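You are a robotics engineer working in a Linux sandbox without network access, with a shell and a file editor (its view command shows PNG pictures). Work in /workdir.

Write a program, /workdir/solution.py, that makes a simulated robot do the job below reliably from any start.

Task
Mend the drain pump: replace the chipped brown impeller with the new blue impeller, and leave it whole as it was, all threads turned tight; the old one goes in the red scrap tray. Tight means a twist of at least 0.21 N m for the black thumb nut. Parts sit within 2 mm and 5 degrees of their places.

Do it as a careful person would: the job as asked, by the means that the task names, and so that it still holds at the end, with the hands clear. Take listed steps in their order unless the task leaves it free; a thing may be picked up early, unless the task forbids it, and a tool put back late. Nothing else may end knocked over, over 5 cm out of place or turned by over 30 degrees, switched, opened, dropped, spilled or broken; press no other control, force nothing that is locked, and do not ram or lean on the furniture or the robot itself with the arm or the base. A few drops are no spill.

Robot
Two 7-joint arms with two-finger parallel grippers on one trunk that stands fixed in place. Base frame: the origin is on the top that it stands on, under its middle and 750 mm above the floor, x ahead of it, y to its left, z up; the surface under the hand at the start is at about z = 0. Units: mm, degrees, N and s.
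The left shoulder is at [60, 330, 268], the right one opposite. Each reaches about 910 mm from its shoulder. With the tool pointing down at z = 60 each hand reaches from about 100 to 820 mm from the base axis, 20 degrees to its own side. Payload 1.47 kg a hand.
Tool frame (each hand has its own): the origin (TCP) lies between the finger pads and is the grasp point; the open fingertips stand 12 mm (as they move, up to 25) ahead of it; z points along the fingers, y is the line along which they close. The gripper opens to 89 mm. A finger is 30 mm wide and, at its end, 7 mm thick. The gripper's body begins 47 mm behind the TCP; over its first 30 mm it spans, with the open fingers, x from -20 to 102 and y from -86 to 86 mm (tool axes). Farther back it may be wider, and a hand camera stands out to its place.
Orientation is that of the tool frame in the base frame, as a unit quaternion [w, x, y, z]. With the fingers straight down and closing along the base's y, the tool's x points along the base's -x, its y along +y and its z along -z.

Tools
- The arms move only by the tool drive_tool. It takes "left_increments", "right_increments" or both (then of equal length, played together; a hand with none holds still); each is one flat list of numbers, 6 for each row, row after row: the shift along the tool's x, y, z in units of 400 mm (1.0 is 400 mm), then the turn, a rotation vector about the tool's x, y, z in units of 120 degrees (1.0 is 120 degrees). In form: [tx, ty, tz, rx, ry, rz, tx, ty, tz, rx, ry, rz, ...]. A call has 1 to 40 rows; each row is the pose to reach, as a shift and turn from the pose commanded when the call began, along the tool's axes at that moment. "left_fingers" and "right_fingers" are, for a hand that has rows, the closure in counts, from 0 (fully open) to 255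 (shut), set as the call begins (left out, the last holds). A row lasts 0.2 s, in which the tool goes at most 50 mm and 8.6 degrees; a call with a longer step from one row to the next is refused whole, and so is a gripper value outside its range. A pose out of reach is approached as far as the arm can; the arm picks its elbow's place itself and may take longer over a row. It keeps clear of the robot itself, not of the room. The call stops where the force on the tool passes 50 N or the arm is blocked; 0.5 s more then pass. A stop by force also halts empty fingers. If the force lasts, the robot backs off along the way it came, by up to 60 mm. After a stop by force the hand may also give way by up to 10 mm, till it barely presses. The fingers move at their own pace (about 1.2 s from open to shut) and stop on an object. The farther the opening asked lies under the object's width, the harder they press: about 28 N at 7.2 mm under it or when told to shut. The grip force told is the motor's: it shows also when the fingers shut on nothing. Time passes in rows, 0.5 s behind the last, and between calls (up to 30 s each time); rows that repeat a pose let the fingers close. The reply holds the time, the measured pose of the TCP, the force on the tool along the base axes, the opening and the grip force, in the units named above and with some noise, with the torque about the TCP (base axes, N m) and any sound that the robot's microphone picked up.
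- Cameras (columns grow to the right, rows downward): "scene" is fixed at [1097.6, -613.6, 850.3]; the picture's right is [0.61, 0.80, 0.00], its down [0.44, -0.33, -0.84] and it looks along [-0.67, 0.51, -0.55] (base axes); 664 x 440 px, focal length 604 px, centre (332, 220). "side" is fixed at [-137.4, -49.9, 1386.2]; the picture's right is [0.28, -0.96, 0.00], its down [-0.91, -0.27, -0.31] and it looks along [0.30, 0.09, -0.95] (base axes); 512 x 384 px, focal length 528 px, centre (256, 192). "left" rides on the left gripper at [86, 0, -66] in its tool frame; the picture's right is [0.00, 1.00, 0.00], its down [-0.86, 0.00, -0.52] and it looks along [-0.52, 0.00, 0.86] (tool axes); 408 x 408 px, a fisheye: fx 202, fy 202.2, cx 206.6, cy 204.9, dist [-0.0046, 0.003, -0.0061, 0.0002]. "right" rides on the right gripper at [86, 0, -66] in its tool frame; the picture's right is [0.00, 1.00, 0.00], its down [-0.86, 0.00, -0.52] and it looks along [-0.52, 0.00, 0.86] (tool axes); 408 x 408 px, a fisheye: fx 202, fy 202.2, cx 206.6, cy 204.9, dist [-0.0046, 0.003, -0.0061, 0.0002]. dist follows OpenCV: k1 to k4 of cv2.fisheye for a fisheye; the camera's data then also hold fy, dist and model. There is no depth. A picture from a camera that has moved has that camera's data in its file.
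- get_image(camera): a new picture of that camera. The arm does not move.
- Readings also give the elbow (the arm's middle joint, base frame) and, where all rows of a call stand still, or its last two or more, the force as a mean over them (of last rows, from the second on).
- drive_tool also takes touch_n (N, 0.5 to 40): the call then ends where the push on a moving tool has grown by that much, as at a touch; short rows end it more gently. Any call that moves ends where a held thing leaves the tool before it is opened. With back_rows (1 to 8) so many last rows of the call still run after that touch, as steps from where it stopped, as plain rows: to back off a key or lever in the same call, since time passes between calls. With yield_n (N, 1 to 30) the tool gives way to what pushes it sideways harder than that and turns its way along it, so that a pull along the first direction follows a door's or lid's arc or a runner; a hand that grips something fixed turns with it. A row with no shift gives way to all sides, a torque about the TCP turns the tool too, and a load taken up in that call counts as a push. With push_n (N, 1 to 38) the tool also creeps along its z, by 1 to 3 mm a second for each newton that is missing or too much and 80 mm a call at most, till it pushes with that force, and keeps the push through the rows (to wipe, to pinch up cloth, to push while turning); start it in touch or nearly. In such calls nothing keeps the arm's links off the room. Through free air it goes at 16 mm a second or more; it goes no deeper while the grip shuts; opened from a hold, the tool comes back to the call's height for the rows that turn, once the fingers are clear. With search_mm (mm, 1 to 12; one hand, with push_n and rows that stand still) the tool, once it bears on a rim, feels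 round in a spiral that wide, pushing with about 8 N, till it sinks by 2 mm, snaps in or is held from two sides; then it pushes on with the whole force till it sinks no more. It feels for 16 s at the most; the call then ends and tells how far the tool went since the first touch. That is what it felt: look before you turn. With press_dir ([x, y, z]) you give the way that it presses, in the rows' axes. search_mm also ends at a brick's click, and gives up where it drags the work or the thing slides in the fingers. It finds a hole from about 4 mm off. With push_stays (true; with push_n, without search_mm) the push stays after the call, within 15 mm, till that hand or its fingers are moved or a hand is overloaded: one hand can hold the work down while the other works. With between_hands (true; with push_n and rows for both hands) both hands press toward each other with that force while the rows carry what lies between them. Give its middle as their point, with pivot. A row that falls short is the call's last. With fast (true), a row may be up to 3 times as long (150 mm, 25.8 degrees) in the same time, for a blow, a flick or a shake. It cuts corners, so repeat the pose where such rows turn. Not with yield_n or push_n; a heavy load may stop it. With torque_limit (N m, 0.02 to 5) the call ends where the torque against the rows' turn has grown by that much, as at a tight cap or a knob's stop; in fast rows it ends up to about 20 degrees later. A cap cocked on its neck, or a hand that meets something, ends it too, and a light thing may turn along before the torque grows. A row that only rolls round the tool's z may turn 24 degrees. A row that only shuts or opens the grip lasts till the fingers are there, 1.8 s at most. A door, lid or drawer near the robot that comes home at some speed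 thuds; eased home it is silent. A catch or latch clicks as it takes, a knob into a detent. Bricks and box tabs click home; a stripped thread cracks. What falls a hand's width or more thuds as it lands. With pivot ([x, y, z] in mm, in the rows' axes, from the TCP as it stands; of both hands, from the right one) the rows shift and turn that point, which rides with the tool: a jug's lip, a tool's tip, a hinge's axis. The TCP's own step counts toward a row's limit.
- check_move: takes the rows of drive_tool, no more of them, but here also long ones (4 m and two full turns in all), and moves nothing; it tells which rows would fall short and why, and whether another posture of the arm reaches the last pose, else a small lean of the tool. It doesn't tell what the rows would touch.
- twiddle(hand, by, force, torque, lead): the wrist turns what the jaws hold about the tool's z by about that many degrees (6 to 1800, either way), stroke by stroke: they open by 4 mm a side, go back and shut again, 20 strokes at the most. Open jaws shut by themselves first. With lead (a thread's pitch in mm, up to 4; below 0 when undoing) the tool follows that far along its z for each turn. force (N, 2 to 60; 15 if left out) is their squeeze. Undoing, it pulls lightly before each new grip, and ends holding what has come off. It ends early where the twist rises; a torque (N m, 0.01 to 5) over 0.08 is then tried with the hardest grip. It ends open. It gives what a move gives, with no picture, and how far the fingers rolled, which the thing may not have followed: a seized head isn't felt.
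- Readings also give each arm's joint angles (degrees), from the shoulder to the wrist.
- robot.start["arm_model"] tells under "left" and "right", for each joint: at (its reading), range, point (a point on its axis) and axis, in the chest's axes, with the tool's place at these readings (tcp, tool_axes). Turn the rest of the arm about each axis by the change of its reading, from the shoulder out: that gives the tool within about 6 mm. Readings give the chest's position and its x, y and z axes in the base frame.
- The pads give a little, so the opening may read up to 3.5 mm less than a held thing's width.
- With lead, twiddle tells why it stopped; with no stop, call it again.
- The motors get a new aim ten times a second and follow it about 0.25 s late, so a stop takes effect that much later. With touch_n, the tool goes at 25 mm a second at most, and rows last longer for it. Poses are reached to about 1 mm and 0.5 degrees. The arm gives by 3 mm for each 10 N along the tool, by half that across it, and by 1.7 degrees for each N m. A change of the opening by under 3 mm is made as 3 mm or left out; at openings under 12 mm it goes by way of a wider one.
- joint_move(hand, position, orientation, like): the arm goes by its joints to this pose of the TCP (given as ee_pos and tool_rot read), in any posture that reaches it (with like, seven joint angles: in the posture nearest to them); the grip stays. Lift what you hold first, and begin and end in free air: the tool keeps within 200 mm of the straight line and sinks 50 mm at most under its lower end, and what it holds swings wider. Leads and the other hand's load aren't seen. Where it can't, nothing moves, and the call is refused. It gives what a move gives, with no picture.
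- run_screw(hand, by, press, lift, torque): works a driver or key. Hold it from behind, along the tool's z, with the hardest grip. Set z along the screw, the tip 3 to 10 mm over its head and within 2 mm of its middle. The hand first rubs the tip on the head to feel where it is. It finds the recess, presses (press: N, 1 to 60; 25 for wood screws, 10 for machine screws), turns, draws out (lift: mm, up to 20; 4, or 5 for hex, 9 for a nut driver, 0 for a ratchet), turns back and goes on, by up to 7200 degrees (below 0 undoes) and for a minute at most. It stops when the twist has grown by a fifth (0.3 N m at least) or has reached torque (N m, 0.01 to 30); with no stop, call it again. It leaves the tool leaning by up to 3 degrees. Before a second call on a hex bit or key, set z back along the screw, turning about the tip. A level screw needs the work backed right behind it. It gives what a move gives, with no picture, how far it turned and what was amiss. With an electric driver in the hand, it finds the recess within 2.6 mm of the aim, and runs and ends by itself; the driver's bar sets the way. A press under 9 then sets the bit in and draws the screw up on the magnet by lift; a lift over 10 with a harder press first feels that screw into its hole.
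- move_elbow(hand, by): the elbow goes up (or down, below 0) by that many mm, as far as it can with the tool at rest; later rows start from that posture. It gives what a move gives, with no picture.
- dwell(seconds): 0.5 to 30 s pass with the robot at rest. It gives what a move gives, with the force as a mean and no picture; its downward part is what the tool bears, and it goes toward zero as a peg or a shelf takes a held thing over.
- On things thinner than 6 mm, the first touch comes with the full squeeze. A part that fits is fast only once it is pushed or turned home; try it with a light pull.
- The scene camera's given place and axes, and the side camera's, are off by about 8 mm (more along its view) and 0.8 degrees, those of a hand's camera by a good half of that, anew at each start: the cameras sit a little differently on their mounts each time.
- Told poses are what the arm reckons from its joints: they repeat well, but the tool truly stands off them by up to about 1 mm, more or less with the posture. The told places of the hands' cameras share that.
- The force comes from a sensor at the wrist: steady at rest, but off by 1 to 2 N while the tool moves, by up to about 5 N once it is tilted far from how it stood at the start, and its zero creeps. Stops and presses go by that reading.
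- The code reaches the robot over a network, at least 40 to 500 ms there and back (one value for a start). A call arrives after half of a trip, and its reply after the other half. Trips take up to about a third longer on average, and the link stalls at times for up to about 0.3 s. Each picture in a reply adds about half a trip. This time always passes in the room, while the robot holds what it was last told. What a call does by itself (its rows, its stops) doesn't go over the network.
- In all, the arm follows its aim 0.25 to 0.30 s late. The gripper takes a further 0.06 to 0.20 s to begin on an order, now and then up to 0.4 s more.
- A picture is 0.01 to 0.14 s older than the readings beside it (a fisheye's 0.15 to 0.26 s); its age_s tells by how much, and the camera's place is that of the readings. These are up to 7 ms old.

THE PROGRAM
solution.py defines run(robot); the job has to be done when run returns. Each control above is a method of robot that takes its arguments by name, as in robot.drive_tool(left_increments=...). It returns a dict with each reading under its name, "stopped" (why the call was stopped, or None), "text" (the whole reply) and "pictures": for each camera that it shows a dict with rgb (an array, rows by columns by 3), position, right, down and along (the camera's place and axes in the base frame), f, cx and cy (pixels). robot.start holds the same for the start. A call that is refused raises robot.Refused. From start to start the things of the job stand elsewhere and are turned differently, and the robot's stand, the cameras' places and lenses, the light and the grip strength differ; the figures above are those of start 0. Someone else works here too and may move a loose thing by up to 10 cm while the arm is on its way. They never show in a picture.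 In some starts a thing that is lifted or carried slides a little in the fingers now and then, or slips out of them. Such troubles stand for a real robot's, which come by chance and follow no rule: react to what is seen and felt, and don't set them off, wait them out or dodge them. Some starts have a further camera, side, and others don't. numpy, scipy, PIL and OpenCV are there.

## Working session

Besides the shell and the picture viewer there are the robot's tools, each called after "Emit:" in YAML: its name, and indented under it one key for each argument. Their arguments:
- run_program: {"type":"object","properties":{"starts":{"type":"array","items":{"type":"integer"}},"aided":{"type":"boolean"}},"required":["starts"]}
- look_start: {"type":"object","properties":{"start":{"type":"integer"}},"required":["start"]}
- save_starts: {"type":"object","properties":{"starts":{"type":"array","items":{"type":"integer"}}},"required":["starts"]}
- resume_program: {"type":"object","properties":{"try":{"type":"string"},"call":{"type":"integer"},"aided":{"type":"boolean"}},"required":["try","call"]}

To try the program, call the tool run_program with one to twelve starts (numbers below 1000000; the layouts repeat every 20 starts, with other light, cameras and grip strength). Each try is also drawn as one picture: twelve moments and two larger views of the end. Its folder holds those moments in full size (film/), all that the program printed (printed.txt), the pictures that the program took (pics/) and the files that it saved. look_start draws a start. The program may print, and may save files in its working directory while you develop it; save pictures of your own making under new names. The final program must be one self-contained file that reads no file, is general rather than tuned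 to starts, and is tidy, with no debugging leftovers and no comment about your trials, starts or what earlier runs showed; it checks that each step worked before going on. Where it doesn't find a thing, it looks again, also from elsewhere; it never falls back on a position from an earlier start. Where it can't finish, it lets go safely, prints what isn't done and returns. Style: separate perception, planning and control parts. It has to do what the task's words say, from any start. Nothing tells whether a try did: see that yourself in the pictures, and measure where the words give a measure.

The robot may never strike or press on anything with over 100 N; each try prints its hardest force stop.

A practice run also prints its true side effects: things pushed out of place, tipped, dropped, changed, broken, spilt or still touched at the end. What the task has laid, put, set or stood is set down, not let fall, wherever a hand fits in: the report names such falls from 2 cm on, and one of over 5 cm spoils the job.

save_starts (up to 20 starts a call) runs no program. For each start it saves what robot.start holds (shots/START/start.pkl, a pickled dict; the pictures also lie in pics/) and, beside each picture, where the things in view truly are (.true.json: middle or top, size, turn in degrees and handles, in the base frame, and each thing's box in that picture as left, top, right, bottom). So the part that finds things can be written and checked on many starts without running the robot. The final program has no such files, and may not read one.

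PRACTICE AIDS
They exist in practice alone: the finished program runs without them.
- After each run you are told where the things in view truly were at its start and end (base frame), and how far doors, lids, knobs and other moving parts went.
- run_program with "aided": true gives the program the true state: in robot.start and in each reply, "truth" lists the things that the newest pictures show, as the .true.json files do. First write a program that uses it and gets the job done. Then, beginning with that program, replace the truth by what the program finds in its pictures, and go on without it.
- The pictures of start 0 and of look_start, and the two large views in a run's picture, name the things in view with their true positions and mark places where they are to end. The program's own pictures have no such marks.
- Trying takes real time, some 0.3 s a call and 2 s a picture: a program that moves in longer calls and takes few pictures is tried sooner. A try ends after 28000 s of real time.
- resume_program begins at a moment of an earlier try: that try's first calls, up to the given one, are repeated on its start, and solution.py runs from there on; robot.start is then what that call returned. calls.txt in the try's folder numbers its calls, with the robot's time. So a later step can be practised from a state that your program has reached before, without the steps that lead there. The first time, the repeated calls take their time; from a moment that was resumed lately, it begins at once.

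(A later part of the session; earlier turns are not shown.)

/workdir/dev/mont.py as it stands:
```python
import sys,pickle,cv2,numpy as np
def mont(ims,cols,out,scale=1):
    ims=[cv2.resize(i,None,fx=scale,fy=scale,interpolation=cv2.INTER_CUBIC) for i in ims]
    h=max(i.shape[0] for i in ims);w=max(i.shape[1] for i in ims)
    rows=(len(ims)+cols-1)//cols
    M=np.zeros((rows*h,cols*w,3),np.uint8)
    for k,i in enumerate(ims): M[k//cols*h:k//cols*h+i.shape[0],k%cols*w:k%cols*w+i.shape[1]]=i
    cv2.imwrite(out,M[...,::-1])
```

```bash
cd /workdir; cat src/a_geometry.py src/b_models.py
```

```text
"""Mend the drain pump: exchange its impeller and close it up again.

The left hand does the work and its camera does the seeing; the right hand holds
the pump down while the old impeller is pulled. Units: mm, degrees, N, s. Poses
are 4 x 4 matrices in the base frame unless their name says otherwise.
"""
import copy
from dataclasses import dataclass, replace
from functools import cache, cached_property
from itertools import chain, islice, product

import cv2
import numpy as np
from scipy import ndimage
from scipy.spatial.transform import Rotation

# =============================================================================
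# Geometry
# =============================================================================

X, Y, Z = np.eye(3)


def shift(x=0.0, y=0.0, z=0.0):
    pose = np.eye(4)
    pose[:3, 3] = x, y, z
    return pose


def turn(x=0.0, y=0.0, z=0.0):
    """A rotation, given as a rotation vector in degrees."""
    pose = np.eye(4)
    pose[:3, :3] = cv2.Rodrigues(np.radians([x, y, z]))[0]
    return pose


def standing(x, y, z, yaw=0.0):
    return shift(x, y, z) @ turn(z=yaw)


def pointing_down(x, y, z, yaw):
    """A tool pose with the fingers down; its camera lies toward yaw + 180."""
    return standing(x, y, z, yaw) @ turn(y=180)


def inverse(pose):
    result = np.eye(4)
    result[:3, :3] = pose[:3, :3].T
    result[:3, 3] = -pose[:3, :3].T @ pose[:3, 3]
    return result


def apply(pose, points):
    return np.asarray(points, float) @ pose[:3, :3].T + pose[:3, 3]


def rotation_vector(pose):
    return Rotation.from_matrix(pose[:3, :3]).as_rotvec(degrees=True)


def unit(vectors):
    return vectors / np.maximum(np.linalg.norm(vectors, axis=-1, keepdims=True), 1e-9)


def wrap(angle, period=360.0):
    return (angle + period / 2) % period - period / 2


def azimuth(vector):
    return np.degrees(np.arctan2(vector[1], vector[0]))


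def yaw_of(pose):
    """Heading of an upright part, or of a tool that points down."""
    return azimuth(pose[:3, 1]) - 90


def tilt_of(pose):
    """How far a pose's z axis leans from straight up."""
    return np.degrees(np.arccos(np.clip(pose[2, 2], -1, 1)))


def apart(a, b):
    """Horizontal distance between two poses."""
    return np.linalg.norm(a[:2, 3] - b[:2, 3])


def difference(a, b):
    """The distance and the angle between two poses."""
    step = inverse(a) @ b
    return np.linalg.norm(step[:3, 3]), np.linalg.norm(rotation_vector(step))


def attitude_of(pose):
    return shift(*-pose[:3, 3]) @ pose


def span(low, high, step):
    """Evenly spread values from low to high, at most a step apart."""
    return np.linspace(low, high, int(np.ceil((high - low) / step - 1e-6)) + 1)


def lattice(xs, ys, zs):
    return np.stack(np.meshgrid(xs, ys, zs, indexing="ij"), axis=-1).reshape(-1, 3).astype(float)


def disc_lattice(radius, step, zs=(0,)):
    points = lattice(span(-radius, radius, step), span(-radius, radius, step), zs)
    return points[np.hypot(points[:, 0], points[:, 1]) <= radius + step / 2]


# =============================================================================
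# Perception: models of the things
# =============================================================================

EDGE_SPACING = 2.0


def _line(start, end, face, other_face, spacing):
    """Edge samples, as rows of: point, tangent and the normals of the two faces."""
    length = np.linalg.norm(end - start)
    count = max(2, int(length / spacing))
    edges = np.empty((count, 4, 3))
    edges[:, 0] = start + (np.arange(count)[:, None] + 0.5) / count * (end - start)
    edges[:, 1:] = (end - start) / length, face, other_face
    return edges


def _circle(radius, z, face, side, spacing):
    count = max(14, int(2 * np.pi * radius / spacing))
    angle = np.arange(count) * 2 * np.pi / count
    radial = np.c_[np.cos(angle), np.sin(angle), np.zeros(count)]
    edges = np.empty((count, 4, 3))
    edges[:, 0] = radius * radial + z * Z
    edges[:, 1] = np.cross(Z, radial)
    edges[:, 2] = face
    edges[:, 3] = radial if side else face
    return edges


def _slab(origin, rays, low, high):
    """Where rays enter and leave the space between two parallel planes."""
    rays = np.where(np.abs(rays) < 1e-9, 1e-9, rays)
    a, b = (low - origin) / rays, (high - origin) / rays
    return np.minimum(a, b), np.maximum(a, b)


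class Box:
    def __init__(self, xs, ys, zs, edges=True, spacing=EDGE_SPACING):
        self.bounds = np.sort(np.array([xs, ys, zs], float), axis=1)
        lines = [np.empty((0, 4, 3))]
        for along in range(3 if edges else 0):
            u, v = (along + 1) % 3, (along + 2) % 3
            for i in (0, 1):
                for j in (0, 1):
                    ends = np.empty((2, 3))
                    ends[:, along] = self.bounds[along]
                    ends[:, u], ends[:, v] = self.bounds[u, i], self.bounds[v, j]
                    lines.append(_line(*ends, np.eye(3)[u] * (2 * i - 1),
                                       np.eye(3)[v] * (2 * j - 1), spacing))
        self.fixed_edges = np.concatenate(lines)

    def edges(self, eye):
        return self.fixed_edges

    def crossing(self, origin, rays):
        near, far = _slab(origin, rays, self.bounds[:, 0], self.bounds[:, 1])
        return near.max(axis=1), far.min(axis=1)

    def skin(self, step):
        points = lattice(*[span(*ends, step) for ends in self.bounds])
        return points[np.isclose(points[..., None], self.bounds).any(axis=(1, 2))]


class Cylinder:
    """A cylinder along z; hole is the radius of a bore that shows in its ends.

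    Bevelled rims get short normals, so that they show only as part of the outline.
    """

    def __init__(self, radius, zs, hole=0.0, edges=True, bevelled=False, spacing=EDGE_SPACING):
        self.radius, self.zs, self.spacing, self.has_edges = radius, zs, spacing, edges
        rims = [np.empty((0, 4, 3))]
        for z, face in zip(zs, (-Z, Z)):
            if edges:
                rims.append(_circle(radius, z, face, True, spacing))
                rims[-1][:, 2:] *= 0.1 if bevelled else 1
            if hole:
                rims.append(_circle(hole, z, face, False, spacing))
        self.fixed_edges = np.concatenate(rims)

    def edges(self, eye):
        distance = np.hypot(eye[0], eye[1])
        lines = [self.fixed_edges]
        if self.has_edges and distance > 1.5 * self.radius:
            for sign in (-1, 1):
                angle = np.arctan2(eye[1], eye[0]) + sign * np.arccos(self.radius / distance)
                rim = self.radius * np.array([np.cos(angle), np.sin(angle), 0])
                facing = unit(eye - rim)
                lines.append(_line(rim + self.zs[0] * Z, rim + self.zs[1] * Z,
                                   facing, -facing, 1.5 * self.spacing))
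        return np.concatenate(lines)

    def crossing(self, origin, rays):
        near, far = _slab(origin[2], rays[:, 2], *self.zs)
        a = np.maximum((rays[:, :2] ** 2).sum(axis=1), 1e-12)
        b = rays[:, :2] @ origin[:2]
        disc = b * b - a * (origin[:2] @ origin[:2] - self.radius ** 2)
        root = np.sqrt(np.maximum(disc, 0))
        return (np.where(disc > 0, np.maximum(near, (-b - root) / a), np.inf),
                np.minimum(far, (-b + root) / a))

    def skin(self, step):
        rings = [(self.radius, z) for z in span(*self.zs, step)]
        rings += [(radius, z) for radius in span(0, self.radius, step)[:-1] for z in self.zs]
        return np.concatenate([_circle(radius, z, Z, False, step)[:, 0] for radius, z in rings])


class Mark:
    """Lines drawn on a flat face: they show, but hide nothing."""

    def __init__(self, edges):
        self.fixed_edges = edges

    @classmethod
    def circle(cls, radius, z, face=Z, spacing=EDGE_SPACING):
        return cls(_circle(radius, z, face, False, spacing))

    @classmethod
    def square(cls, half, z, face):
        corners = [np.array([half * i, half * j, z])
                   for i, j in ((1, 1), (-1, 1), (-1, -1), (1, -1))]
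        return cls(np.concatenate([_line(corners[i - 1], corners[i], face, face, 1.2)
                                   for i in range(4)]))

    def edges(self, eye):
        return self.fixed_edges

    def crossing(self, origin, rays):
        return np.full(len(rays), np.inf), np.zeros(len(rays))

    def skin(self, step):
        return np.empty((0, 3))


class Shape:
    """A set of solids, each with its pose in the shape's frame."""

    def __init__(self, *solids):
        self.solids = [s if isinstance(s, tuple) else (s, np.eye(4)) for s in solids]

    def plus(self, other, pose):
        return Shape(*self.solids, *[(solid, pose @ at) for solid, at in other.solids])

    @cache
    def skin(self, step=2.5):
        """Points all over the solids' faces."""
        return np.concatenate([apply(at, solid.skin(step)) for solid, at in self.solids])

    def hides(self, eye, points, slack=0.8):
        """Which points lie behind a solid, or inside one, as seen from the eye."""
        distance = np.linalg.norm(points - eye, axis=1)
        rays = (points - eye) / distance[:, None]
        hidden = np.zeros(len(points), bool)
        for solid, at in self.solids:
            near, far = solid.crossing(apply(inverse(at), eye), rays @ at[:3, :3])
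            hidden |= (near < distance - slack) & (far > near + 0.3) & (far > 0)
        return hidden

    def visible_edges(self, eye):
        """Points and tangents of the edges that show clearly from the eye."""
        parts = []
        for solid, at in self.solids:
            edges = solid.edges(apply(inverse(at), eye)) @ at[:3, :3].T
            edges[:, 0] += at[:3, 3]
            parts.append(edges)
        edges = np.concatenate(parts)
        facing = np.einsum("nij,nj->ni", edges[:, 2:], unit(eye - edges[:, 0]))
        outline = (facing.max(axis=1) > 0) & (facing.min(axis=1) <= 0)
        crease = facing.min(axis=1) > 0.3
        edges = edges[outline | crease]
        edges = edges[~self.hides(eye, edges[:, 0])]
        return edges[:, 0], edges[:, 1]


DECK_Z, SHAFT_Z, SLEEVE_Z, STUD_Z = 72.0, 88.0, 106.0, 118.0
STUD_XS = (52.0, -58.0)
COIL_MIDDLE = np.array([0.0, 40.0, 50.0])
PLATE_Z, BOARD_Z, TRAY_FLOOR_Z = 8.0, 8.0, 4.0
IMPELLER_HEIGHT = 19.0

PUMP = Shape(
    Box((-84.7, 84.7), (-59.7, 59.7), (0, PLATE_Z), spacing=5),
    Box((-38, 38), (-27, 58), (14, 46), edges=False),
    Box((-39, 39), (19, 55), (10, 53), edges=False),
    Box((-69.5, -30), (-11.75, 11.75), (66, 71.9), spacing=3),
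    Box((30, 63.6), (-11.75, 11.75), (66, 71.9), spacing=3),
    Cylinder(36.7, (66, DECK_Z)),
    Mark.circle(28.5, DECK_Z + 0.4),
    Mark.circle(31.8, DECK_Z + 0.4),
    Box((-3.2, 3.2), (-3.2, 3.2), (DECK_Z, SHAFT_Z), edges=False),
    *[(Cylinder(2.5, (DECK_Z, STUD_Z)), shift(x)) for x in STUD_XS])

COVER = Shape(
    Cylinder(35.8, (0, 5)),
    Cylinder(31, (5, 23)),
    Cylinder(28, (23, 25.9), edges=False),
    Mark.circle(28, 26),
    Cylinder(13.6, (26, 52.3), hole=10.75),
    (Cylinder(9.9, (28, 56.7)), shift(z=13.5) @ turn(x=90)),
    Box((-58, 52), (-3, 3), (0, 24), edges=False),
    *[(Cylinder(8.9, (0, 34.1), hole=2.85), shift(x)) for x in STUD_XS])

NUT = Shape(
    Cylinder(7, (0, 7), hole=3, spacing=1.2),
    Cylinder(13.8, (7, 16), bevelled=True, spacing=1.2),
    Mark.circle(13, 6.2, -Z, 1.2),
    Mark.circle(13, 17, Z, 1.2),
    Mark.circle(3, 17, Z, 1.2))

IMPELLER = Shape(
    Cylinder(22.9, (0, 3), spacing=1.5),
    Cylinder(9.3, (3, 19), spacing=1.5),
    Mark.square(4, 19, Z),
    Mark.square(4, 0, -Z),
    *[(Box((9, 22.6), (-1.5, 1.5), (3, 19)), turn(z=yaw)) for yaw in (0, 90, 180, 270)])

TRAY = Shape(*[Box(xs, ys, (0, 30), spacing=5) for xs, ys in (
    ((-65, 65), (52, 55)), ((-65, 65), (-55, -52)),
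    ((62, 65), (-55, 55)), ((-65, -62), (-55, 55)))])

BOARD = Shape(Box((-85, 85), (-95, 95), (0, BOARD_Z), spacing=5))


def fingertip_reach(opening):
    """How far the fingertips stand ahead of the TCP."""
    return np.sqrt(55 ** 2 - (opening / 2 - 8.9) ** 2) - 30


@cache
def fingers_shape(opening):
    """The fingers and their links in the tool frame, a little oversize."""
    tip, pad = fingertip_reach(opening), opening / 2
    return Shape(*[Box(xs, side * np.array(ys), zs, edges=False) for side in (-1, 1)
                   for xs, ys, zs in (((-16, 16), (pad - 1.2, pad + 9), (tip - 60, tip + 1.5)),
                                      ((-17, 17), (pad, pad + 17), (tip - 60, tip - 14)),
                                      ((-22, 22), (pad, pad + 50), (tip - 80, tip - 33)))])


@cache
def hand_skin(opening):
    """Points all over a hand and its wrist, in the tool frame."""
    tip, pad = fingertip_reach(opening), opening / 2
    fingers = Shape(*[Box(xs, side * np.array(ys), zs, edges=False) for side in (-1, 1)
                      for xs, ys, zs in (((-15, 15), (pad, pad + 7), (tip - 16, tip)),
                                         ((-16, 16), (pad, pad + 15), (tip - 36, tip - 16)),
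                                         ((-20, 20), (pad, pad + 25), (tip - 48, tip - 36)),
                                         ((-20, 20), (pad, pad + 41), (-47, tip - 48)))])
    body = Shape(Box((-23, 107), (-45, 45), (-110, -47), edges=False),
                 Box((-20, 20), (-86, 86), (-77, -47), edges=False))
    return np.concatenate([fingers.skin(6), body.skin(9), Cylinder(60, (-350, -77)).skin(13)])


@dataclass(frozen=True, eq=False)
class Kind:
    """What a loose part looks like, how it is taken and how it goes on the pump."""

    name: str
    shape: Shape
    colour: str
    bulk: float        # radius of the patch of colour that it shows
    middle: float      # height of its bulk over its underside
    period: float      # turn about its axis after which it looks the same; 0 if round
    grip_z: float      # height on its axis at which the jaws take it
    grip_depth: float  # how far that point lies ahead of the TCP
    grip_step: float   # turn about its axis from one way to take it to the next
    width: float       # the opening that holds it
    peg_z: float       # height of the tips of the pegs that it goes on
    push: float        # the force with which it is put on them
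    on_z: float        # its underside sinks below this height under that force
    knobs: tuple       # frames and widths of the round features that can be pinched across


THUMB_NUT = Kind(
    "thumb nut", NUT, "black", bulk=13, middle=11, period=0,
    grip_z=12, grip_depth=16, grip_step=15, width=27, peg_z=STUD_Z, push=6, on_z=114.5,
    knobs=((shift(z=12), 27.6), (shift(z=9), 27.6)))
PUMP_COVER = Kind(
    "cover", COVER, "grey", bulk=32, middle=18, period=360,
    grip_z=44, grip_depth=18, grip_step=15, width=28.8, peg_z=STUD_Z, push=8, on_z=76,
    knobs=((shift(z=44), 27.2), (shift(z=2.5), 71.6), (shift(z=14), 62),
           (shift(0, -48, 13.5) @ turn(x=90), 19.8), *((shift(x, 0, 17), 17.8) for x in STUD_XS)))
NEW_IMPELLER = Kind(
    "blue impeller", IMPELLER, "blue", bulk=21, middle=8, period=90,
    grip_z=11, grip_depth=16, grip_step=90, width=45.6, peg_z=SHAFT_Z, push=16, on_z=84.5,
    knobs=((shift(z=2), 45.8), (shift(z=10), 45.4)))
OLD_IMPELLER = replace(NEW_IMPELLER, name="brown impeller", colour="brown")
```

```bash
cd /workdir; cat src/c_fit.py src/d_find.py
```

```text
# =============================================================================
# Perception: pictures, and fitting models to their edges
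# =============================================================================

PICTURE_RADIUS = 216
GRIPPER_BODY_ROW = 308
EDGE_CONTRAST = 2.5
MOUNT_SIGMA = np.array([5.0, 5.0, 6.0, 0.7, 0.7, 0.7])

# Pictures are balanced so that the table top has TABLE_RGB. A colour is then a
# hue, its tolerance, a range of saturation and a range of brightness.
TABLE_RGB = np.float32([0.33, 0.26, 0.45])
COLOURS = {
    "table": (262, 24, (0.24, 0.65), (0.10, 1.00)),
    "wood": (30, 9, (0.25, 0.52), (0.20, 1.50)),
    "red": (3, 9, (0.42, 1.00), (0.12, 1.50)),
    "orange": (23, 7, (0.58, 1.00), (0.22, 2.00)),
    "blue": (218, 13, (0.35, 1.00), (0.07, 1.20)),
    "brown": (29, 10, (0.48, 0.90), (0.07, 0.58)),
    "grey": (0, 180, (0.00, 0.20), (0.04, 0.68)),
    "black": (0, 180, (0.00, 0.20), (0.02, 0.37)),
}


def colour_mask(hsv, colour):
    hue, tolerance, saturation, brightness = COLOURS[colour]
    return ((np.abs(wrap(hsv[..., 0] - hue)) <= tolerance)
            & (hsv[..., 1] >= saturation[0]) & (hsv[..., 1] <= saturation[1])
            & (hsv[..., 2] >= brightness[0]) & (hsv[..., 2] <= brightness[1]))


class View:
    """One picture of the hand camera.

    `mount` corrects the told camera by a shift and a turn in its own axes; all
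    views share the one array.
    """

    def __init__(self, picture, tool, opening, mount):
        self.tool, self.mount = tool, mount
        self.told = shift(*picture["position"])
        self.told[:3, :3] = Rotation.from_matrix(np.column_stack(
            [picture["right"], picture["down"], picture["along"]])).as_matrix()
        self.focal = np.array([picture["f"], picture.get("fy", picture["f"])])
        self.centre = np.array([picture["cx"], picture["cy"]])
        self.distortion = np.r_[np.asarray(picture["dist"], float)[::-1], 1]
        self.smooth = cv2.GaussianBlur(np.array(picture["rgb"], np.float32), (0, 0), 0.6)
        self.blockers = Shape().plus(fingers_shape(round(opening)), tool)

    def from_tool(self):
        """This view with the tool's frame in place of the base frame."""
        view = copy.copy(self)
        view.tool, view.told = np.eye(4), inverse(self.tool) @ self.told
        view.blockers = Shape().plus(self.blockers, inverse(self.tool))
        return view

    def behind(self, shape, pose):
        """This view, knowing that a further shape stands in it."""
        view = copy.copy(self)
        view.blockers = self.blockers.plus(shape, pose)
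        return view

    def camera(self, mount=None):
        mount = self.mount if mount is None else mount
        return self.told @ shift(*mount[:3]) @ turn(*mount[3:])

    @property
    def eye(self):
        return self.camera()[:3, 3]

    def project(self, points, mount=None):
        local = apply(inverse(self.camera(mount)), points)
        radius = np.maximum(np.hypot(local[..., 0], local[..., 1]), 1e-9)
        angle = np.arctan2(radius, local[..., 2])
        bent = angle * np.polyval(self.distortion, np.minimum(angle, 1.5) ** 2)
        return self.centre + local[..., :2] * (bent / radius)[..., None] * self.focal

    def at_height(self, pixels, z):
        """The points at height z that pixels show."""
        offset = (np.asarray(pixels) - self.centre) / self.focal
        angle = bent = np.maximum(np.linalg.norm(offset, axis=-1, keepdims=True), 1e-9)
        for _ in range(4):
            angle = bent / np.polyval(self.distortion, angle ** 2)
        rays = np.concatenate([np.sin(angle) * offset / bent, np.cos(angle)], axis=-1)
        rays = rays @ self.camera()[:3, :3].T
        return self.eye + rays * ((z - self.eye[2]) / np.minimum(rays[..., 2], -0.05))[..., None]

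    def shows(self, points):
        """Which points lie in the picture and not behind the hand or another blocker."""
        pixels = self.project(points)
        shown = ((np.linalg.norm(pixels - self.centre, axis=1) < PICTURE_RADIUS)
                 & (pixels > 4).all(axis=1) & (pixels[:, 0] < self.smooth.shape[1] - 5)
                 & (pixels[:, 1] < GRIPPER_BODY_ROW))
        shown[shown] = ~self.blockers.hides(self.eye, points[shown])
        return shown

    def sample(self, image, points):
        """An image's values where it shows the points; NaN where it doesn't."""
        shown = self.shows(points)
        columns, rows = np.rint(self.project(points[shown])).astype(int).T
        values = np.full(len(points), np.nan)
        values[shown] = image[rows, columns]
        return values

    @cached_property
    def hsv(self):
        table = colour_mask(cv2.cvtColor(self.smooth / 255, cv2.COLOR_RGB2HSV), "table")
        gain = TABLE_RGB / np.median(self.smooth[table], axis=0) if table.sum() > 500 else 1 / 255
        return cv2.cvtColor(self.smooth * np.float32(gain), cv2.COLOR_RGB2HSV)

    def mask(self, colour):
        return colour_mask(self.hsv, colour)

    def patch_sizes(self, colour):
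        """For each pixel, the angle out to the rim of its patch of that colour."""
        mask = ndimage.binary_closing(self.mask(colour), iterations=2)
        holes, count = ndimage.label(~mask)
        mask |= (np.bincount(holes.ravel()) < 250)[holes]
        mask[GRIPPER_BODY_ROW:] = False
        return cv2.distanceTransform(mask.astype(np.uint8), cv2.DIST_L2, 5) / self.focal[0]

    def model_edges(self, shape, pose):
        """A shape's visible edge points, with their pixels and their normals there."""
        points, tangents = shape.visible_edges(apply(inverse(pose), self.eye))
        placed = apply(pose, points)
        pixels = self.project(placed)
        along = self.project(apply(pose, points + 0.2 * tangents)) - pixels
        distance = np.linalg.norm(placed - self.eye, axis=1)
        end_on = np.linalg.norm(along, axis=1) < 0.2 * 0.3 * self.focal[0] / distance
        keep = self.shows(placed) & ~end_on
        return points[keep], pixels[keep], unit(along[keep, ::-1] * [1, -1])

    def nearest_edges(self, pixels, normals, reach):
        """Offsets along the normals to the picture's edges, and how clear these are."""
        steps = np.arange(-reach - 1, reach + 1.01, 0.5)
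        grid = pixels[:, None] + steps[None, :, None] * normals[:, None]
        sideways = normals[:, None, ::-1] * [1, -1]
        profile = sum(cv2.remap(self.smooth, (grid + side * sideways).astype(np.float32), None,
                                cv2.INTER_LINEAR) for side in (-0.8, 0, 0.8)) / 3
        slope = np.linalg.norm(profile[:, 2:] - profile[:, :-2], axis=2)
        before, here, after = slope[:, :-2], slope[:, 1:-1], slope[:, 2:]
        steps = steps[2:-2]
        merit = np.sqrt(here) * np.exp(-(steps / reach) ** 2) * ((here >= before) & (here > after))
        best = np.arange(len(pixels)), merit.argmax(axis=1)
        bend = np.minimum(before[best] - 2 * here[best] + after[best], -1e-6)
        offset = steps[best[1]] + np.clip(0.25 * (before[best] - after[best]) / bend, -0.25, 0.25)
        clarity = here[best] ** 2 / (here[best] ** 2 + (2 * EDGE_CONTRAST) ** 2)
        return offset, clarity * (merit[best] > 0)

    @cached_property
    def edge_maps(self):
        """Edge strength for each of 8 directions, spread by a pixel or two."""
        dx, dy = (cv2.Sobel(self.smooth, cv2.CV_32F, *order, scale=1 / 8)
                  for order in ((1, 0), (0, 1)))
        total = (dx ** 2 + dy ** 2).sum(axis=2) + 1e-6
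        maps = []
        for angle in np.arange(8, dtype=np.float32) * np.pi / 8:
            energy = ((dx * np.cos(angle) + dy * np.sin(angle)) ** 2).sum(axis=2)
            strength = energy / (energy + (3 * EDGE_CONTRAST) ** 2) * (energy / total) ** 3
            maps.append(cv2.GaussianBlur(cv2.dilate(strength, np.ones((2, 2))), (0, 0), 1.0))
        return np.stack(maps)


def slide(views, shape, pose, offsets):
    """Try a shape at each of many small offsets (base axes): best score and pose."""
    scores, count = np.zeros(len(offsets)), 10
    for view in views:
        points, pixels, normals = view.model_edges(shape, pose)
        keep = slice(None, None, max(1, len(points) // 150))
        placed, pixels, normals = apply(pose, points[keep]), pixels[keep], normals[keep]
        flow = np.stack([view.project(placed + axis) - pixels for axis in (X, Y, Z)])
        moved = pixels + np.tensordot(offsets, flow, axes=1)
        moved = np.clip(np.rint(moved), 0, view.edge_maps.shape[1] - 1).astype(int)
        direction = np.rint(np.arctan2(normals[:, 1], normals[:, 0]) * 8 / np.pi).astype(int) % 8
        scores += view.edge_maps[direction, moved[..., 1], moved[..., 0]].sum(axis=1)
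        count += len(pixels)
    return scores.max() / count, shift(*offsets[scores.argmax()]) @ pose


def best_slides(views, shape, poses, offsets, count):
    tried = sorted((slide(views, shape, pose, offsets) for pose in poses), key=lambda t: -t[0])
    return [pose for _, pose in tried[:count]]


def nudged(pose, change):
    """A pose shifted and turned about its own origin, along the base axes."""
    result = turn(*change[3:6]) @ pose
    result[:3, 3] = pose[:3, 3] + change[:3]
    return result


def solve(residuals, start, sigma, rounds):
    """Robust Gauss-Newton with a prior around zero; a sigma of 0 holds a value."""
    value, free = start.copy(), np.flatnonzero(sigma)
    for _ in range(rounds):
        errors, weights, scale = residuals(value)
        jacobian = np.stack([(residuals(value + step)[0] - errors) / 0.02
                             for step in 0.02 * np.eye(len(value))[free]], axis=1)
        weights = weights / (1 + (errors / scale) ** 2) ** 2
        normal = jacobian.T @ (jacobian * weights[:, None]) + np.diag(sigma[free] ** -2.0)
        slope = jacobian.T @ (weights * errors) + value[free] / sigma[free] ** 2
        value[free] -= np.linalg.solve(normal, slope)
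    return value


def fit(views, shape, pose, sigma, reaches=(4, 3, 2, 2), with_mount=False):
    """Refine a pose on the edges in the views, and if asked the camera's mount too.

    sigma tells how far each of x, y, z and the turns about them may be off.
    """
    mount = views[0].mount
    value = np.r_[np.zeros(6), mount]
    sigma = np.r_[sigma, MOUNT_SIGMA * with_mount]
    for reach in reaches:
        matches, clarities = [], []
        for view in views:
            points, pixels, normals = view.model_edges(shape, nudged(pose, value))
            if len(points):
                offset, clarity = view.nearest_edges(pixels, normals, reach)
                matches.append((view, points, pixels + offset[:, None] * normals, normals))
                clarities.append(clarity)
        if not matches:
            break

        def residuals(trial):
            placed = nudged(pose, trial)
            errors = [((view.project(apply(placed, points), trial[6:]) - found) * normals).sum(1)
                      for view, points, found, normals in matches]
            return np.concatenate(errors), np.concatenate(clarities), 0.6 * reach

        value = solve(residuals, value, sigma, rounds=2)
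        mount[:] = value[6:]
    return nudged(pose, value)


def agreement(views, shape, pose):
    """The share of a shape's visible edges that the pictures bear out."""
    support, count = 0.0, 10.0
    for view in views:
        points, pixels, normals = view.model_edges(shape, pose)
        if len(points):
            offset, clarity = view.nearest_edges(pixels, normals, 2.5)
            support += (clarity * np.exp(-(offset / 1.2) ** 2)).sum()
            count += len(points)
    return support / count


def edge_count(views, shape, pose):
    return sum(len(view.model_edges(shape, pose)[0]) for view in views)


def colour_share(views, kind, pose):
    """The share of a part's outline that is filled with its colour."""
    points = apply(pose, kind.shape.skin(6))
    points += 0.15 * (apply(pose, kind.middle * Z) - points)
    values = np.concatenate([view.sample(view.mask(kind.colour), points) for view in views])
    return np.nansum(values) / (np.isfinite(values).sum() + 5)


def calibrate(views, shape, pose):
    """Find the camera's mount from several views of one standing thing; gives its pose."""
    corners = lattice((-60, 60), (-40, 40), (0, 120))
    pixels = []
    for view in views:
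        guesses = [pose @ turn(z=yaw) for yaw in (-4, -2, 0, 2, 4)]
        seen = best_slides([view], shape, guesses, disc_lattice(18, 1.5), 1)[0]
        pixels.append(view.project(apply(fit([view], shape, seen, (5, 5, 6, 1, 1, 3)), corners)))

    def residuals(trial):
        placed = apply(nudged(pose, trial), corners)
        errors = np.ravel([view.project(placed, trial[6:]) for view in views]) - np.ravel(pixels)
        return errors, np.ones(len(errors)), 20

    mount = views[0].mount
    value = solve(residuals, np.r_[np.zeros(6), mount], np.r_[20, 20, 0, 0, 0, 10, MOUNT_SIGMA], 3)
    mount[:] = value[6:]
    return fit(views, shape, nudged(pose, value), (5, 5, 0, 0, 0, 3), (3, 3, 2, 2, 2), True)


# =============================================================================
# Perception: finding the things, and what is known about the scene
# =============================================================================

FAINT_MATCH, GOOD_MATCH, SURE_MATCH = 0.35, 0.45, 0.6
CELL = 3.0
GRID_XS, GRID_YS = np.arange(-150, 750, CELL), np.arange(-660, 660, CELL)
GRID, GRID_SHAPE = lattice(GRID_XS, GRID_YS, (0,)), (len(GRID_XS), len(GRID_YS))
ROBOT_POSTS = np.array([(60, 330), (60, -330), (0, 0)])
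POST_DISTANCE = np.linalg.norm(GRID[:, None, :2] - ROBOT_POSTS, axis=2).min(axis=1).reshape(GRID_SHAPE)


def cells(points):
    """Indices of the grid cells under points."""
    return tuple(np.clip(np.rint((points[..., axis] - line[0]) / CELL), 0, len(line) - 1).astype(int)
                 for axis, line in enumerate((GRID_XS, GRID_YS)))


def within(pose, half_x, half_y, points):
    local = apply(inverse(pose), points)
    return (np.abs(local[..., 0]) < half_x) & (np.abs(local[..., 1]) < half_y)


@dataclass(eq=False)
class Part:
    kind: Kind
    seat: np.ndarray            # its place in the pump's frame
    mounted: bool = True
    lift: float = 0.0           # how high it stands over that place while it is mounted
    pose: np.ndarray = None     # how it lies while it is loose, if that is known
    trace: np.ndarray = None    # the point near which it is to be looked for otherwise

    @property
    def place(self):
        return shift(z=self.lift) @ self.seat


class Scene:
    def __init__(self):
        self.pump = self.board = self.tray = None
        self.nuts = [Part(THUMB_NUT, shift(x, 0, SLEEVE_Z)) for x in STUD_XS]
        self.cover = Part(PUMP_COVER, shift(z=DECK_Z))
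        self.old = Part(OLD_IMPELLER, shift(z=DECK_Z))
        self.new = Part(NEW_IMPELLER, shift(z=DECK_Z), mounted=False)
        self.parts = [*self.nuts, self.cover, self.old, self.new]
        self.open_table, self.no_parking = np.zeros((2, *GRID_SHAPE), bool)

    def pump_shape(self, without=None):
        shape = PUMP
        for part in self.parts:
            shut_in = self.cover.mounted and part.kind.shape is IMPELLER
            if part.mounted and part is not without and not shut_in:
                shape = shape.plus(part.kind.shape, part.place)
        return shape

    def pose_of(self, part):
        return self.pump @ part.place if part.mounted and self.pump is not None else part.pose

    def middle_of(self, part):
        return apply(self.pose_of(part), part.kind.middle * Z)

    def things(self, without=None):
        """Shapes and poses of all that is known to stand on the table."""
        things = [(PUMP, self.pump), (BOARD, self.board), (TRAY, self.tray)]
        things += [(part.kind.shape, self.pose_of(part)) for part in self.parts if part is not without]
        return [(shape, pose) for shape, pose in things if pose is not None]

    def around(self, view, part):
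        """A view, knowing what may hide a part in it."""
        for shape, pose in self.things(without=part):
            view = view.behind(shape, pose)
        return view

    def ground(self, points):
        """Height of the flat surface on which something would lie at these points."""
        heights = np.zeros(len(points))
        for pose, half_x, half_y, z in ((self.board, 83, 93, BOARD_Z), (self.pump, 83, 58, PLATE_Z),
                                        (self.tray, 62, 52, TRAY_FLOOR_Z)):
            if pose is not None:
                heights[within(pose, half_x, half_y, points)] = z
        return heights

    def known_heights(self, without=None):
        heights = self.ground(GRID).reshape(GRID_SHAPE)
        for shape, pose in self.things(without):
            points = apply(pose, shape.skin())
            np.maximum.at(heights, cells(points), points[:, 2])
        return ndimage.grey_closing(heights, 2)

    def note_open_table(self, views):
        """Mark where the table is bare, or bears nothing but things of the job."""
        self.open_table |= ndimage.binary_dilation(self.known_heights() > 0, iterations=4)
        for view in views:
            steep = unit(view.eye - GRID)[:, 2] > 0.6
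            bare = steep & (view.sample(view.mask("table"), GRID) == 1)
            self.open_table |= bare.reshape(GRID_SHAPE)

    def heights(self, without=None):
        """A map of heights to keep above. What isn't known is taken to rise steeply."""
        known = self.known_heights(without)
        patches, _ = ndimage.label(~ndimage.binary_opening(~self.open_table, iterations=3))
        unknown = ~np.isin(patches, patches[known > 0]) | (patches == 0)
        heights = np.minimum(2.0 * CELL * ndimage.distance_transform_edt(unknown), 270)
        heights[POST_DISTANCE < 65] = 270
        return np.maximum(heights, known)


def patch_centres(view, colour):
    """Pixels in the middle of patches of a colour, and the angles out to their rims."""
    sizes = view.patch_sizes(colour)
    rows, columns = np.nonzero((sizes == ndimage.maximum_filter(sizes, 7)) & (sizes > 0.008))
    return np.c_[columns, rows], sizes[rows, columns]


def spread(points, gap, count):
    """The first points that lie a gap apart."""
    chosen = []
    for point in points:
        if len(chosen) < count and all(np.linalg.norm(point - other) > gap for other in chosen):
            chosen.append(point)
    return chosen


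def best_of(scored, least=GOOD_MATCH):
    """The pose with the best score, if that is good enough."""
    score, pose = max(scored, key=lambda pair: pair[0], default=(0, None))
    return pose if score >= least else None


def find_pump(views, shape):
    """Look for the pump around each orange patch, which may be one of its coils."""
    scored = []
    for view in views:
        pixels, sizes = patch_centres(view, "orange")
        spots = view.at_height(pixels[np.argsort(-sizes)], COIL_MIDDLE[2])
        for spot in spread(spots[np.linalg.norm(spots - view.eye, axis=1) < 600], 45, 4):
            guesses = [standing(*spot, yaw) @ shift(*-COIL_MIDDLE) for yaw in range(0, 360, 8)]
            for guess in best_slides([view], shape, guesses, disc_lattice(32, 2.5), 3):
                pose = fit([view], shape, guess, (5, 5, 6, 0, 0, 4))
                scored.append((agreement([view], shape, pose), shift(z=-pose[2, 3]) @ pose))
    return best_of(scored)


def follow_pump(view, shape, pose):
    """The pump's pose in a view, if it still stands about where it did."""
    guesses = [pose @ turn(z=yaw) for yaw in (0, -2, 2, -4, 4)]
    guesses = [pose] + best_slides([view], shape, guesses, disc_lattice(12, 1), 1)
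    poses = [fit([view], shape, guess, (3, 3, 0, 0, 0, 2), (3, 2, 2)) for guess in guesses]
    return best_of((agreement([view], shape, pose), pose) for pose in poses)


def find_rectangle(views, shape, colour, least):
    """Find the board or the tray as a patch of its colour and about its size."""
    size = np.ptp(shape.skin(), axis=0)
    scored = []
    for view in views:
        mask = ndimage.binary_opening(view.mask(colour)).astype(np.uint8)
        for contour in cv2.findContours(mask, cv2.RETR_EXTERNAL, cv2.CHAIN_APPROX_NONE)[0]:
            outline = view.at_height(contour[:, 0], 0.7 * size[2])[:, :2].astype(np.float32)
            middle, sides, yaw = cv2.minAreaRect(outline)
            if np.abs(np.sort(sides) / np.sort(size[:2]) - 1).max() > 0.3:
                continue
            guesses = [standing(*middle, 0, yaw + quarter + change)
                       for quarter in (0, 90) for change in (-6, -3, 0, 3, 6)]
            for guess in best_slides([view], shape, guesses, disc_lattice(16, 2), 3):
                pose = fit([view], shape, guess, (5, 5, 0, 0, 0, 3))
                scored.append((agreement([view], shape, pose), pose))
    return best_of(scored, least)


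def colour_spots(views, kind):
    """Points at which the views agree on a patch of a part's colour and size, best first."""
    heights = np.arange(10.0, 140, 4)
    maps = [view.patch_sizes(kind.colour) for view in views]
    spots, merits = [np.empty((0, 3))], [np.empty(0)]
    for view in views:
        pixels, sizes = patch_centres(view, kind.colour)
        points = view.at_height(pixels[:, None], heights[None]).reshape(-1, 3)
        radii = np.array([other.sample(sizes, points) * np.linalg.norm(points - other.eye, axis=1)
                          for other, sizes in zip(views, maps)])
        misfit = np.abs(np.log(np.maximum(radii, 1) / kind.bulk))
        shown = np.isfinite(radii)
        merit = np.where(shown, 1 - misfit, 0).sum(axis=0) / np.sqrt(shown.sum(axis=0) + 0.1)
        merit = merit - 0.003 * np.abs(points[:, 2] - kind.middle - 4)
        best = merit.reshape(-1, len(heights)).argmax(axis=1) + np.arange(len(pixels)) * len(heights)
        spots.append(points[best])
        merits.append(merit[best])
    spots, merits = np.concatenate(spots), np.concatenate(merits)
    order = np.argsort(-merits)
    return spots[order[merits[order] > 0.25]]


def attitudes(kind, tilts, step):
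    return [turn(z=heading) @ turn(y=tilt) @ turn(z=spin) for tilt in tilts
            for heading in span(0, 360, step / max(np.sin(np.radians(tilt)), 1e-3))[:-1]
            for spin in np.arange(0, kind.period or 1, step)]


def match(views, scene, kind, pose):
    """How well a loose part at a pose explains the views, from 0 to about 0.8."""
    points = apply(pose, kind.shape.skin())
    gap = (points[:, 2] - scene.ground(points)).min()
    if gap > 0 and within(scene.pump, 75, 65, pose[:3, 3]):
        gap = min(gap, 2)
    return (agreement(views, kind.shape, pose) * min(1, colour_share(views, kind, pose) / 0.7)
            / (1 + (gap / 5) ** 4))


def refit(views, scene, kind, pose):
    """Refine a loose part's pose; one that is nearly upright on the ground stands on it."""
    middle = shift(z=kind.middle)
    shape = Shape().plus(kind.shape, inverse(middle))
    pose = fit(views, shape, pose @ middle, (4, 4, 2, 10, 10, 10), (5, 4, 3, 2, 2)) @ inverse(middle)
    ground = scene.ground(apply(pose, kind.shape.skin(6))).max()
    if tilt_of(pose) < 7 and abs(pose[2, 3] - ground) < 4:
        pose = standing(*pose[:2, 3], ground, yaw_of(pose))
        pose = fit(views, kind.shape, pose, (3, 3, 0, 0, 0, 5), (3, 2, 2))
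    return pose


def poses_at(views, scene, kind, spot, tilts, step, count):
    """The likeliest poses of a part whose bulk lies near a spot, for these tilts of its axis."""
    guesses = []
    for attitude in attitudes(kind, tilts, step):
        pose = shift(*spot) @ attitude @ shift(z=-kind.middle)
        points = apply(pose, kind.shape.skin(6))
        gap = (points[:, 2] - scene.ground(points)).min()
        guesses.append(shift(z=-gap * (gap < 30)) @ pose)
    offsets = disc_lattice(6 + 0.4 * kind.bulk, 2, (-6, -3, 0, 3, 6) if spot[2] > 50 else (0,))
    return [refit(views, scene, kind, guess)
            for guess in best_slides(views, kind.shape, guesses, offsets, count)]


def sight_part(views, scene, part, near, radius):
    """Spots within a radius of a point at which a loose part may lie, best first."""
    spots = colour_spots(views, part.kind)
    spots = spots[np.linalg.norm(spots[:, :2] - near[:2], axis=1) < radius]
    for other in scene.parts:
        alike = {other.kind.colour, part.kind.colour} <= {"black", "grey"}
        if other is not part and alike and scene.pose_of(other) is not None:
            spots = spots[np.linalg.norm(spots - scene.middle_of(other), axis=1) > other.kind.bulk + 4]
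    return spread(spots, part.kind.bulk, 5)


def find_part(views, scene, part, near, radius):
    """A loose part's pose in close views, however it lies.

    Of the poses that match, the one that explains the most edges wins.
    """
    kind = part.kind
    spots = sight_part(views, scene, part, near, radius)
    best_weight, best_score, best_pose = 0, 0, None
    for searches in ([((0,), 5, 3), ((180,), 10, 2)],
                     [((tilt,), 20, 3) for tilt in span(20, 160, 23.5)]):
        for spot in spots:
            for search in searches:
                for pose in poses_at(views, scene, kind, spot, *search):
                    score = match(views, scene, kind, pose)
                    weight = (score - 0.35) * np.sqrt(edge_count(views, kind.shape, pose))
                    if score >= GOOD_MATCH and weight > best_weight:
                        best_weight, best_score, best_pose = weight, score, pose
            if best_score >= SURE_MATCH and (tilt_of(best_pose) < 30 or len(searches) > 2):
                return best_pose
    return best_pose


def follow_part(views, scene, part):
    """A loose part's refined pose, if in the last view it still lies as in the others."""
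    kind = part.kind
    guess = slide(views[-1:], kind.shape, part.pose, disc_lattice(3, 1))[1]
    pose = refit(views, scene, kind, guess)
    return best_of([(min(match([view], scene, kind, pose) for view in views), pose)])


def find_on_pegs(view, scene, part):
    """How high a part stands over its seat on the pump; None if it isn't there."""
    kind, seat = part.kind, scene.pump @ part.seat
    view = view.behind(scene.pump_shape(without=part), scene.pump)
    guess = slide([view], kind.shape, seat, lattice((0,), (0,), span(0, 16, 1)))[1]
    pose = fit([view], kind.shape, guess, (0, 0, 3, 0, 0, 2), (3, 2, 2))
    score = agreement([view], kind.shape, pose) * min(1, colour_share([view], kind, pose) / 0.5)
    return pose[2, 3] - seat[2, 3] if score >= FAINT_MATCH else None


def find_in_hand(view, kind, grip, may_have_slid):
    """A held part's pose in the tool frame, refined from `grip`.

    One picture can't tell the distance well. So a part that has just been taken is
    held to its known depth along the fingers, and one that may have slid down them
    is held to its place across them.
    """
    views = [view.from_tool()]
    xs, zs, sigma = (span(-3, 3, 1), (0,), (2, 1, 0, 2, 2, 3))
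    if may_have_slid:
        xs, zs, sigma = ((0,), span(-2, 8, 1), (0, 1, 3, 2, 2, 3))
    guess = slide(views, kind.shape, grip, lattice(xs, (-1, 0, 1), zs))[1]
    poses = [fit(views, kind.shape, start, sigma, (5, 4, 3, 2, 2)) for start in (grip, guess)]
    return best_of(((agreement(views, kind.shape, pose), pose) for pose in poses), FAINT_MATCH)
```

```bash
cd /workdir; cat dev/wrap.py; cat dev/P.py; cat dev/lg.sh; cat dev/ed.py; ls dev; ls runs | tail -30
```

```text
# ---------------- dev wrapper ----------------
import time, pickle, builtins, traceback, functools
_log = open('log.txt', 'w'); _t0 = time.time(); _shots = []; _n = [0]; _job = []
def log(*a): builtins.print(*a, file=_log, flush=True)
def print(*a):
    builtins.print(*a); log('!!', '#%d' % _n[0], *a)
def _p(T):
    if T is None: return 'None'
    return '[%.1f %.1f %.1f] y%.1f t%.1f' % (*T[:3, 3], wrap(yaw_of(T)), tilt_of(T))
class Spy:
    def __init__(s, robot): s.r = robot; s.start = robot.start; s.Refused = robot.Refused; s.last = dict(robot.start)
    def __getattr__(s, name):
        def call(**k):
            if _n[0] > MAXCALLS or time.time() - _t0 > MAXWALL: raise RuntimeError('watchdog')
            h = k.get('hand') or ('right' if 'right_increments' in k else 'left')
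            rows = len(k.get(h + '_increments', [])) // 6
            opts = ' '.join('%s=%s' % (a, np.round(np.array(v, float), 2).tolist()) for a, v in k.items() if not a.endswith('increments') and a not in ('hand', 'camera', 'orientation'))
            _n[0] += 1
            try: r = getattr(s.r, name)(**k)
            except s.Refused as e:
                log('#%d' % _n[0], name, h, opts, 'REFUSED', e); raise
            s.last.update(r); l = s.last
            text = ' | '.join(x for x in r['text'].split('\n') if not x.startswith(('left', 'right', 'chest', 't:')))
            if name == 'check_move':
                log('#%d check %s %d %s' % (_n[0], h[0], rows, r['text'].replace('\n', ' | ')[:230])); return r
            if name == 'get_image':
                _shots.append(dict(tag='#%d' % _n[0], cam='left', pic=r['pictures']['left'], truth=r.get('truth'), read={a: v for a, v in l.items() if a not in ('pictures', 'truth', 'arm_model')}))
                log('#%d pic%d' % (_n[0], len(_shots) - 1), '; '.join('%s %s %d %d' % (t['name'].replace('black thumb ', '').replace('pump ', '').replace(' impeller', '').replace('chipped ', '').replace('new ', ''), ','.join('%d' % x for x in t['centre']), t['yaw'], t['tilt']) for t in r.get('truth') or [] if 'centre' in t and any(w in t['name'] for w in ('nut', 'impeller', 'cover', 'motor'))))
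                return r
            T = shift(*l[h + '_ee_pos']); T[:3, :3] = Rotation.from_quat(np.roll(l[h + '_tool_rot'], -1)).as_matrix()
            log('#%d t%.0f w%d %s %s%d %s ->' % (_n[0], l['t'], time.time() - _t0, name[:5], h[0].upper(), rows, opts), _p(T), 'F', l[h + '_contact_force'], 'Tz', l[h + '_torque'][2], 'op', l[h + '_opening'], 'J7 %d' % l[h + '_joint angles'][6], ('RF %s' % l['right_contact_force']) if h == 'left' and _job and _job[0].holder.at_pump else '', text.replace('the force on the tool changed by as much as was asked', 'TOUCH').replace("; the commanded pose now lies on the row's line, as far along as the tool got", '').replace('stopped in ', '').replace(' (%s hand)' % h, '')[:200])
            return r
        return call
def _spy(name, fmt):
    f = globals()[name]
    @functools.wraps(f)
    def g(*a, **k):
        t = time.process_time(); r = f(*a, **k); log('  *', name, fmt(r, *a, **k), '%.1fs' % (time.process_time() - t)); return r
    globals()[name] = g
def _ag(views, shape, T): return '' if T is None else 'ag ' + ' '.join('%.2f' % agreement([v], shape, T) for v in views)
_spy('find_pump', lambda r, v, s: _p(r) + _ag(v, s, r))
_spy('calibrate', lambda r, v, s, p: _p(r) + _ag(v, s, r) + ' mount %s' % v[0].mount.round(2).tolist())
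_spy('follow_pump', lambda r, v, s, p: _p(r) + _ag([v], s, r))
_spy('find_rectangle', lambda r, v, s, c, l: c + _p(r) + _ag(v, s, r))
_spy('find_part', lambda r, v, sc, p, n, rad: p.kind.name + _p(r) + _ag(v, p.kind.shape, r))
_spy('follow_part', lambda r, v, sc, p: p.kind.name + _p(r) + _ag(v, p.kind.shape, r))
_spy('sight_part', lambda r, v, sc, p, n, rad: p.kind.name + str(np.round(r).astype(int).tolist()))
_spy('find_on_pegs', lambda r, v, sc, p: '%s %s' % (p.kind.name, r if r is None else '%.1f' % r + _ag([v.behind(sc.pump_shape(p), sc.pump)], p.kind.shape, sc.pump @ shift(z=r) @ p.seat)))
_spy('find_in_hand', lambda r, v, k, g, m: '%s slid=%s %s -> %s %s world %s' % (k.name, m, _p(g), _p(r), _ag([v.from_tool()], k.shape, r), _p(None if r is None else v.tool @ r)))
_persevere = Job.persevere
def _pers(self, name, *a):
    log('==', name, '#%d' % _n[0], 'w%d' % (time.time() - _t0))
    sc = self.scene
    pickle.dump(dict(mount=self.hand.mount, pump=sc.pump, board=sc.board, tray=sc.tray, open=np.packbits(sc.open_table), parts=[(p.mounted, p.lift, p.pose, p.trace) for p in sc.parts]), open('state_%d.pkl' % _n[0], 'wb'))
    return _persevere(self, name, *a)
Job.persevere = _pers
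MAXCALLS, MAXWALL = 1300, 5400
def main(job): job.run()
def run(robot):
    try:
        job = Job(Spy(robot)); _job.append(job); main(job)
    except Exception:
        log(traceback.format_exc()); builtins.print(traceback.format_exc()[-600:])
    finally:
        pickle.dump(_shots, open('shots.pkl', 'wb'))
import sys,glob,pickle,os,time,json
exec(compile(''.join(open(f).read() for f in sorted(glob.glob('/workdir/src/[a-h]_*.py'))),'src','exec'))
from mont import mont
np.set_printoptions(precision=2,suppress=True,linewidth=200)
def load(run): return [s for s in pickle.load(open(f'/workdir/runs/{run}/shots.pkl','rb')) if s['cam']=='left']
def toolpose(r,h='left'):
    T=shift(*r[h+'_ee_pos']); T[:3,:3]=Rotation.from_quat(np.roll(r[h+'_tool_rot'],-1)).as_matrix(); return T
def mkview(s,mount):
    v=View(s['pic'],toolpose(s['read']),s['read']['left_opening'],mount); v.rgb=np.ascontiguousarray(s['pic']['rgb']); return v
def th(s,name): return [t for t in (s['truth'] or []) if name in t['name'] and 'centre' in t]
def overlay(view,shape,pose,k=4,half=None,col=(0,255,0)):
    im=cv2.resize(view.rgb,None,fx=k,fy=k,interpolation=cv2.INTER_CUBIC)
    _,px,n=view.model_edges(shape,pose)
    for p in px: cv2.circle(im,tuple(np.rint((p+0.5)*k-0.5).astype(int).tolist()),1,col,-1)
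    if half:
        c=((px.min(0)+px.max(0))/2) if len(px) else np.array([204,204]); c=np.clip(c,half,408-half).astype(int)
        im=im[(c[1]-half)*k:(c[1]+half)*k,(c[0]-half)*k:(c[0]+half)*k]
    return im
def whole(nuts=(0,1)):
    s=PUMP.plus(COVER,shift(z=DECK_Z))
    for i in nuts: s=s.plus(NUT,shift(STUD_XS[i],0,SLEEVE_Z))
    return s
MOUNTS={'0':[-0.9,-2.77,-3.61,-0.07,0.35,0.39],'4':[4.83,2.66,3.73,0.02,0.27,0.06],'8':[1.27,3.08,3.24,0.34,-0.12,-0.12],'14':[-0.13,0.33,-3.45,-0.2,0.1,-0.22],'22':[2.74,4.39,-5.11,0.05,0.07,0.06],'25':[-0.6,6.61,3.82,-0.41,0.29,0.16]}
def starttruth(k):
    T={}
    for f in glob.glob(f'/workdir/shots/{k}/pics/*.true.json'):
        d=json.load(open(f)); d=d if isinstance(d,list) else d.get('things',d)
        for t in d: T.setdefault(t['name'],t)
    return T
#!/bin/bash
# lg.sh run from to : log lines between call numbers, without passing checks
awk -v a=$2 -v b=$3 '/^#[0-9]+/{n=substr($1,2)+0} n>=a&&n<=b' /workdir/runs/$1/log.txt | grep -v "every row is in reach" | sed -e 's/left_fingers/fg/; s/touch_n/tn/; s/ Tz -\?[0-9.]*//; s/; the commanded pose is now the measured one//' | cut -c1-${4:-200}
def sub(p,*pairs):
    p='/workdir/'+p; s=open(p).read()
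    for a,b in zip(pairs[::2],pairs[1::2]):
        assert s.count(a)==1,(p,a,s.count(a)); s=s.replace(a,b)
    open(p,'w').write(s)
def cut(p,a,b,new):
    p='/workdir/'+p; s=open(p).read(); assert s.count(a)==1,(a,s.count(a)); i=s.index(a); j=s.index(b,i+1) if b else len(s)
    open(p,'w').write(s[:i]+new+s[j:])
P.py
col.py
col2.py
dims.json
dims.py
dimsfit.pkl
e1.py
e2.py
e3.py
e4.py
e5.py
e6.py
e7.py
e8.py
ed.py
edit15.py
geo.py
ik.py
lay.py
layouts.json
lg.sh
lib.py
m1.py
m2.py
m3.py
mont.py
names.py
t1.py
t2.py
t3.py
t4.py
t5.py
t6.py
t7.py
t8.py
t9.py
wrap.py
012_start0
012_start1
012_start2
012_start3
012_start4
012_start5
013_start0
013_start14
013_start22
013_start25
013_start4
013_start8
014_start0
014_start14
014_start22
014_start25
014_start4
014_start8
015_start0
015_start1
015_start10
015_start11
015_start12
015_start2
015_start3
015_start5
015_start6
015_start7
015_start8
015_start9
```

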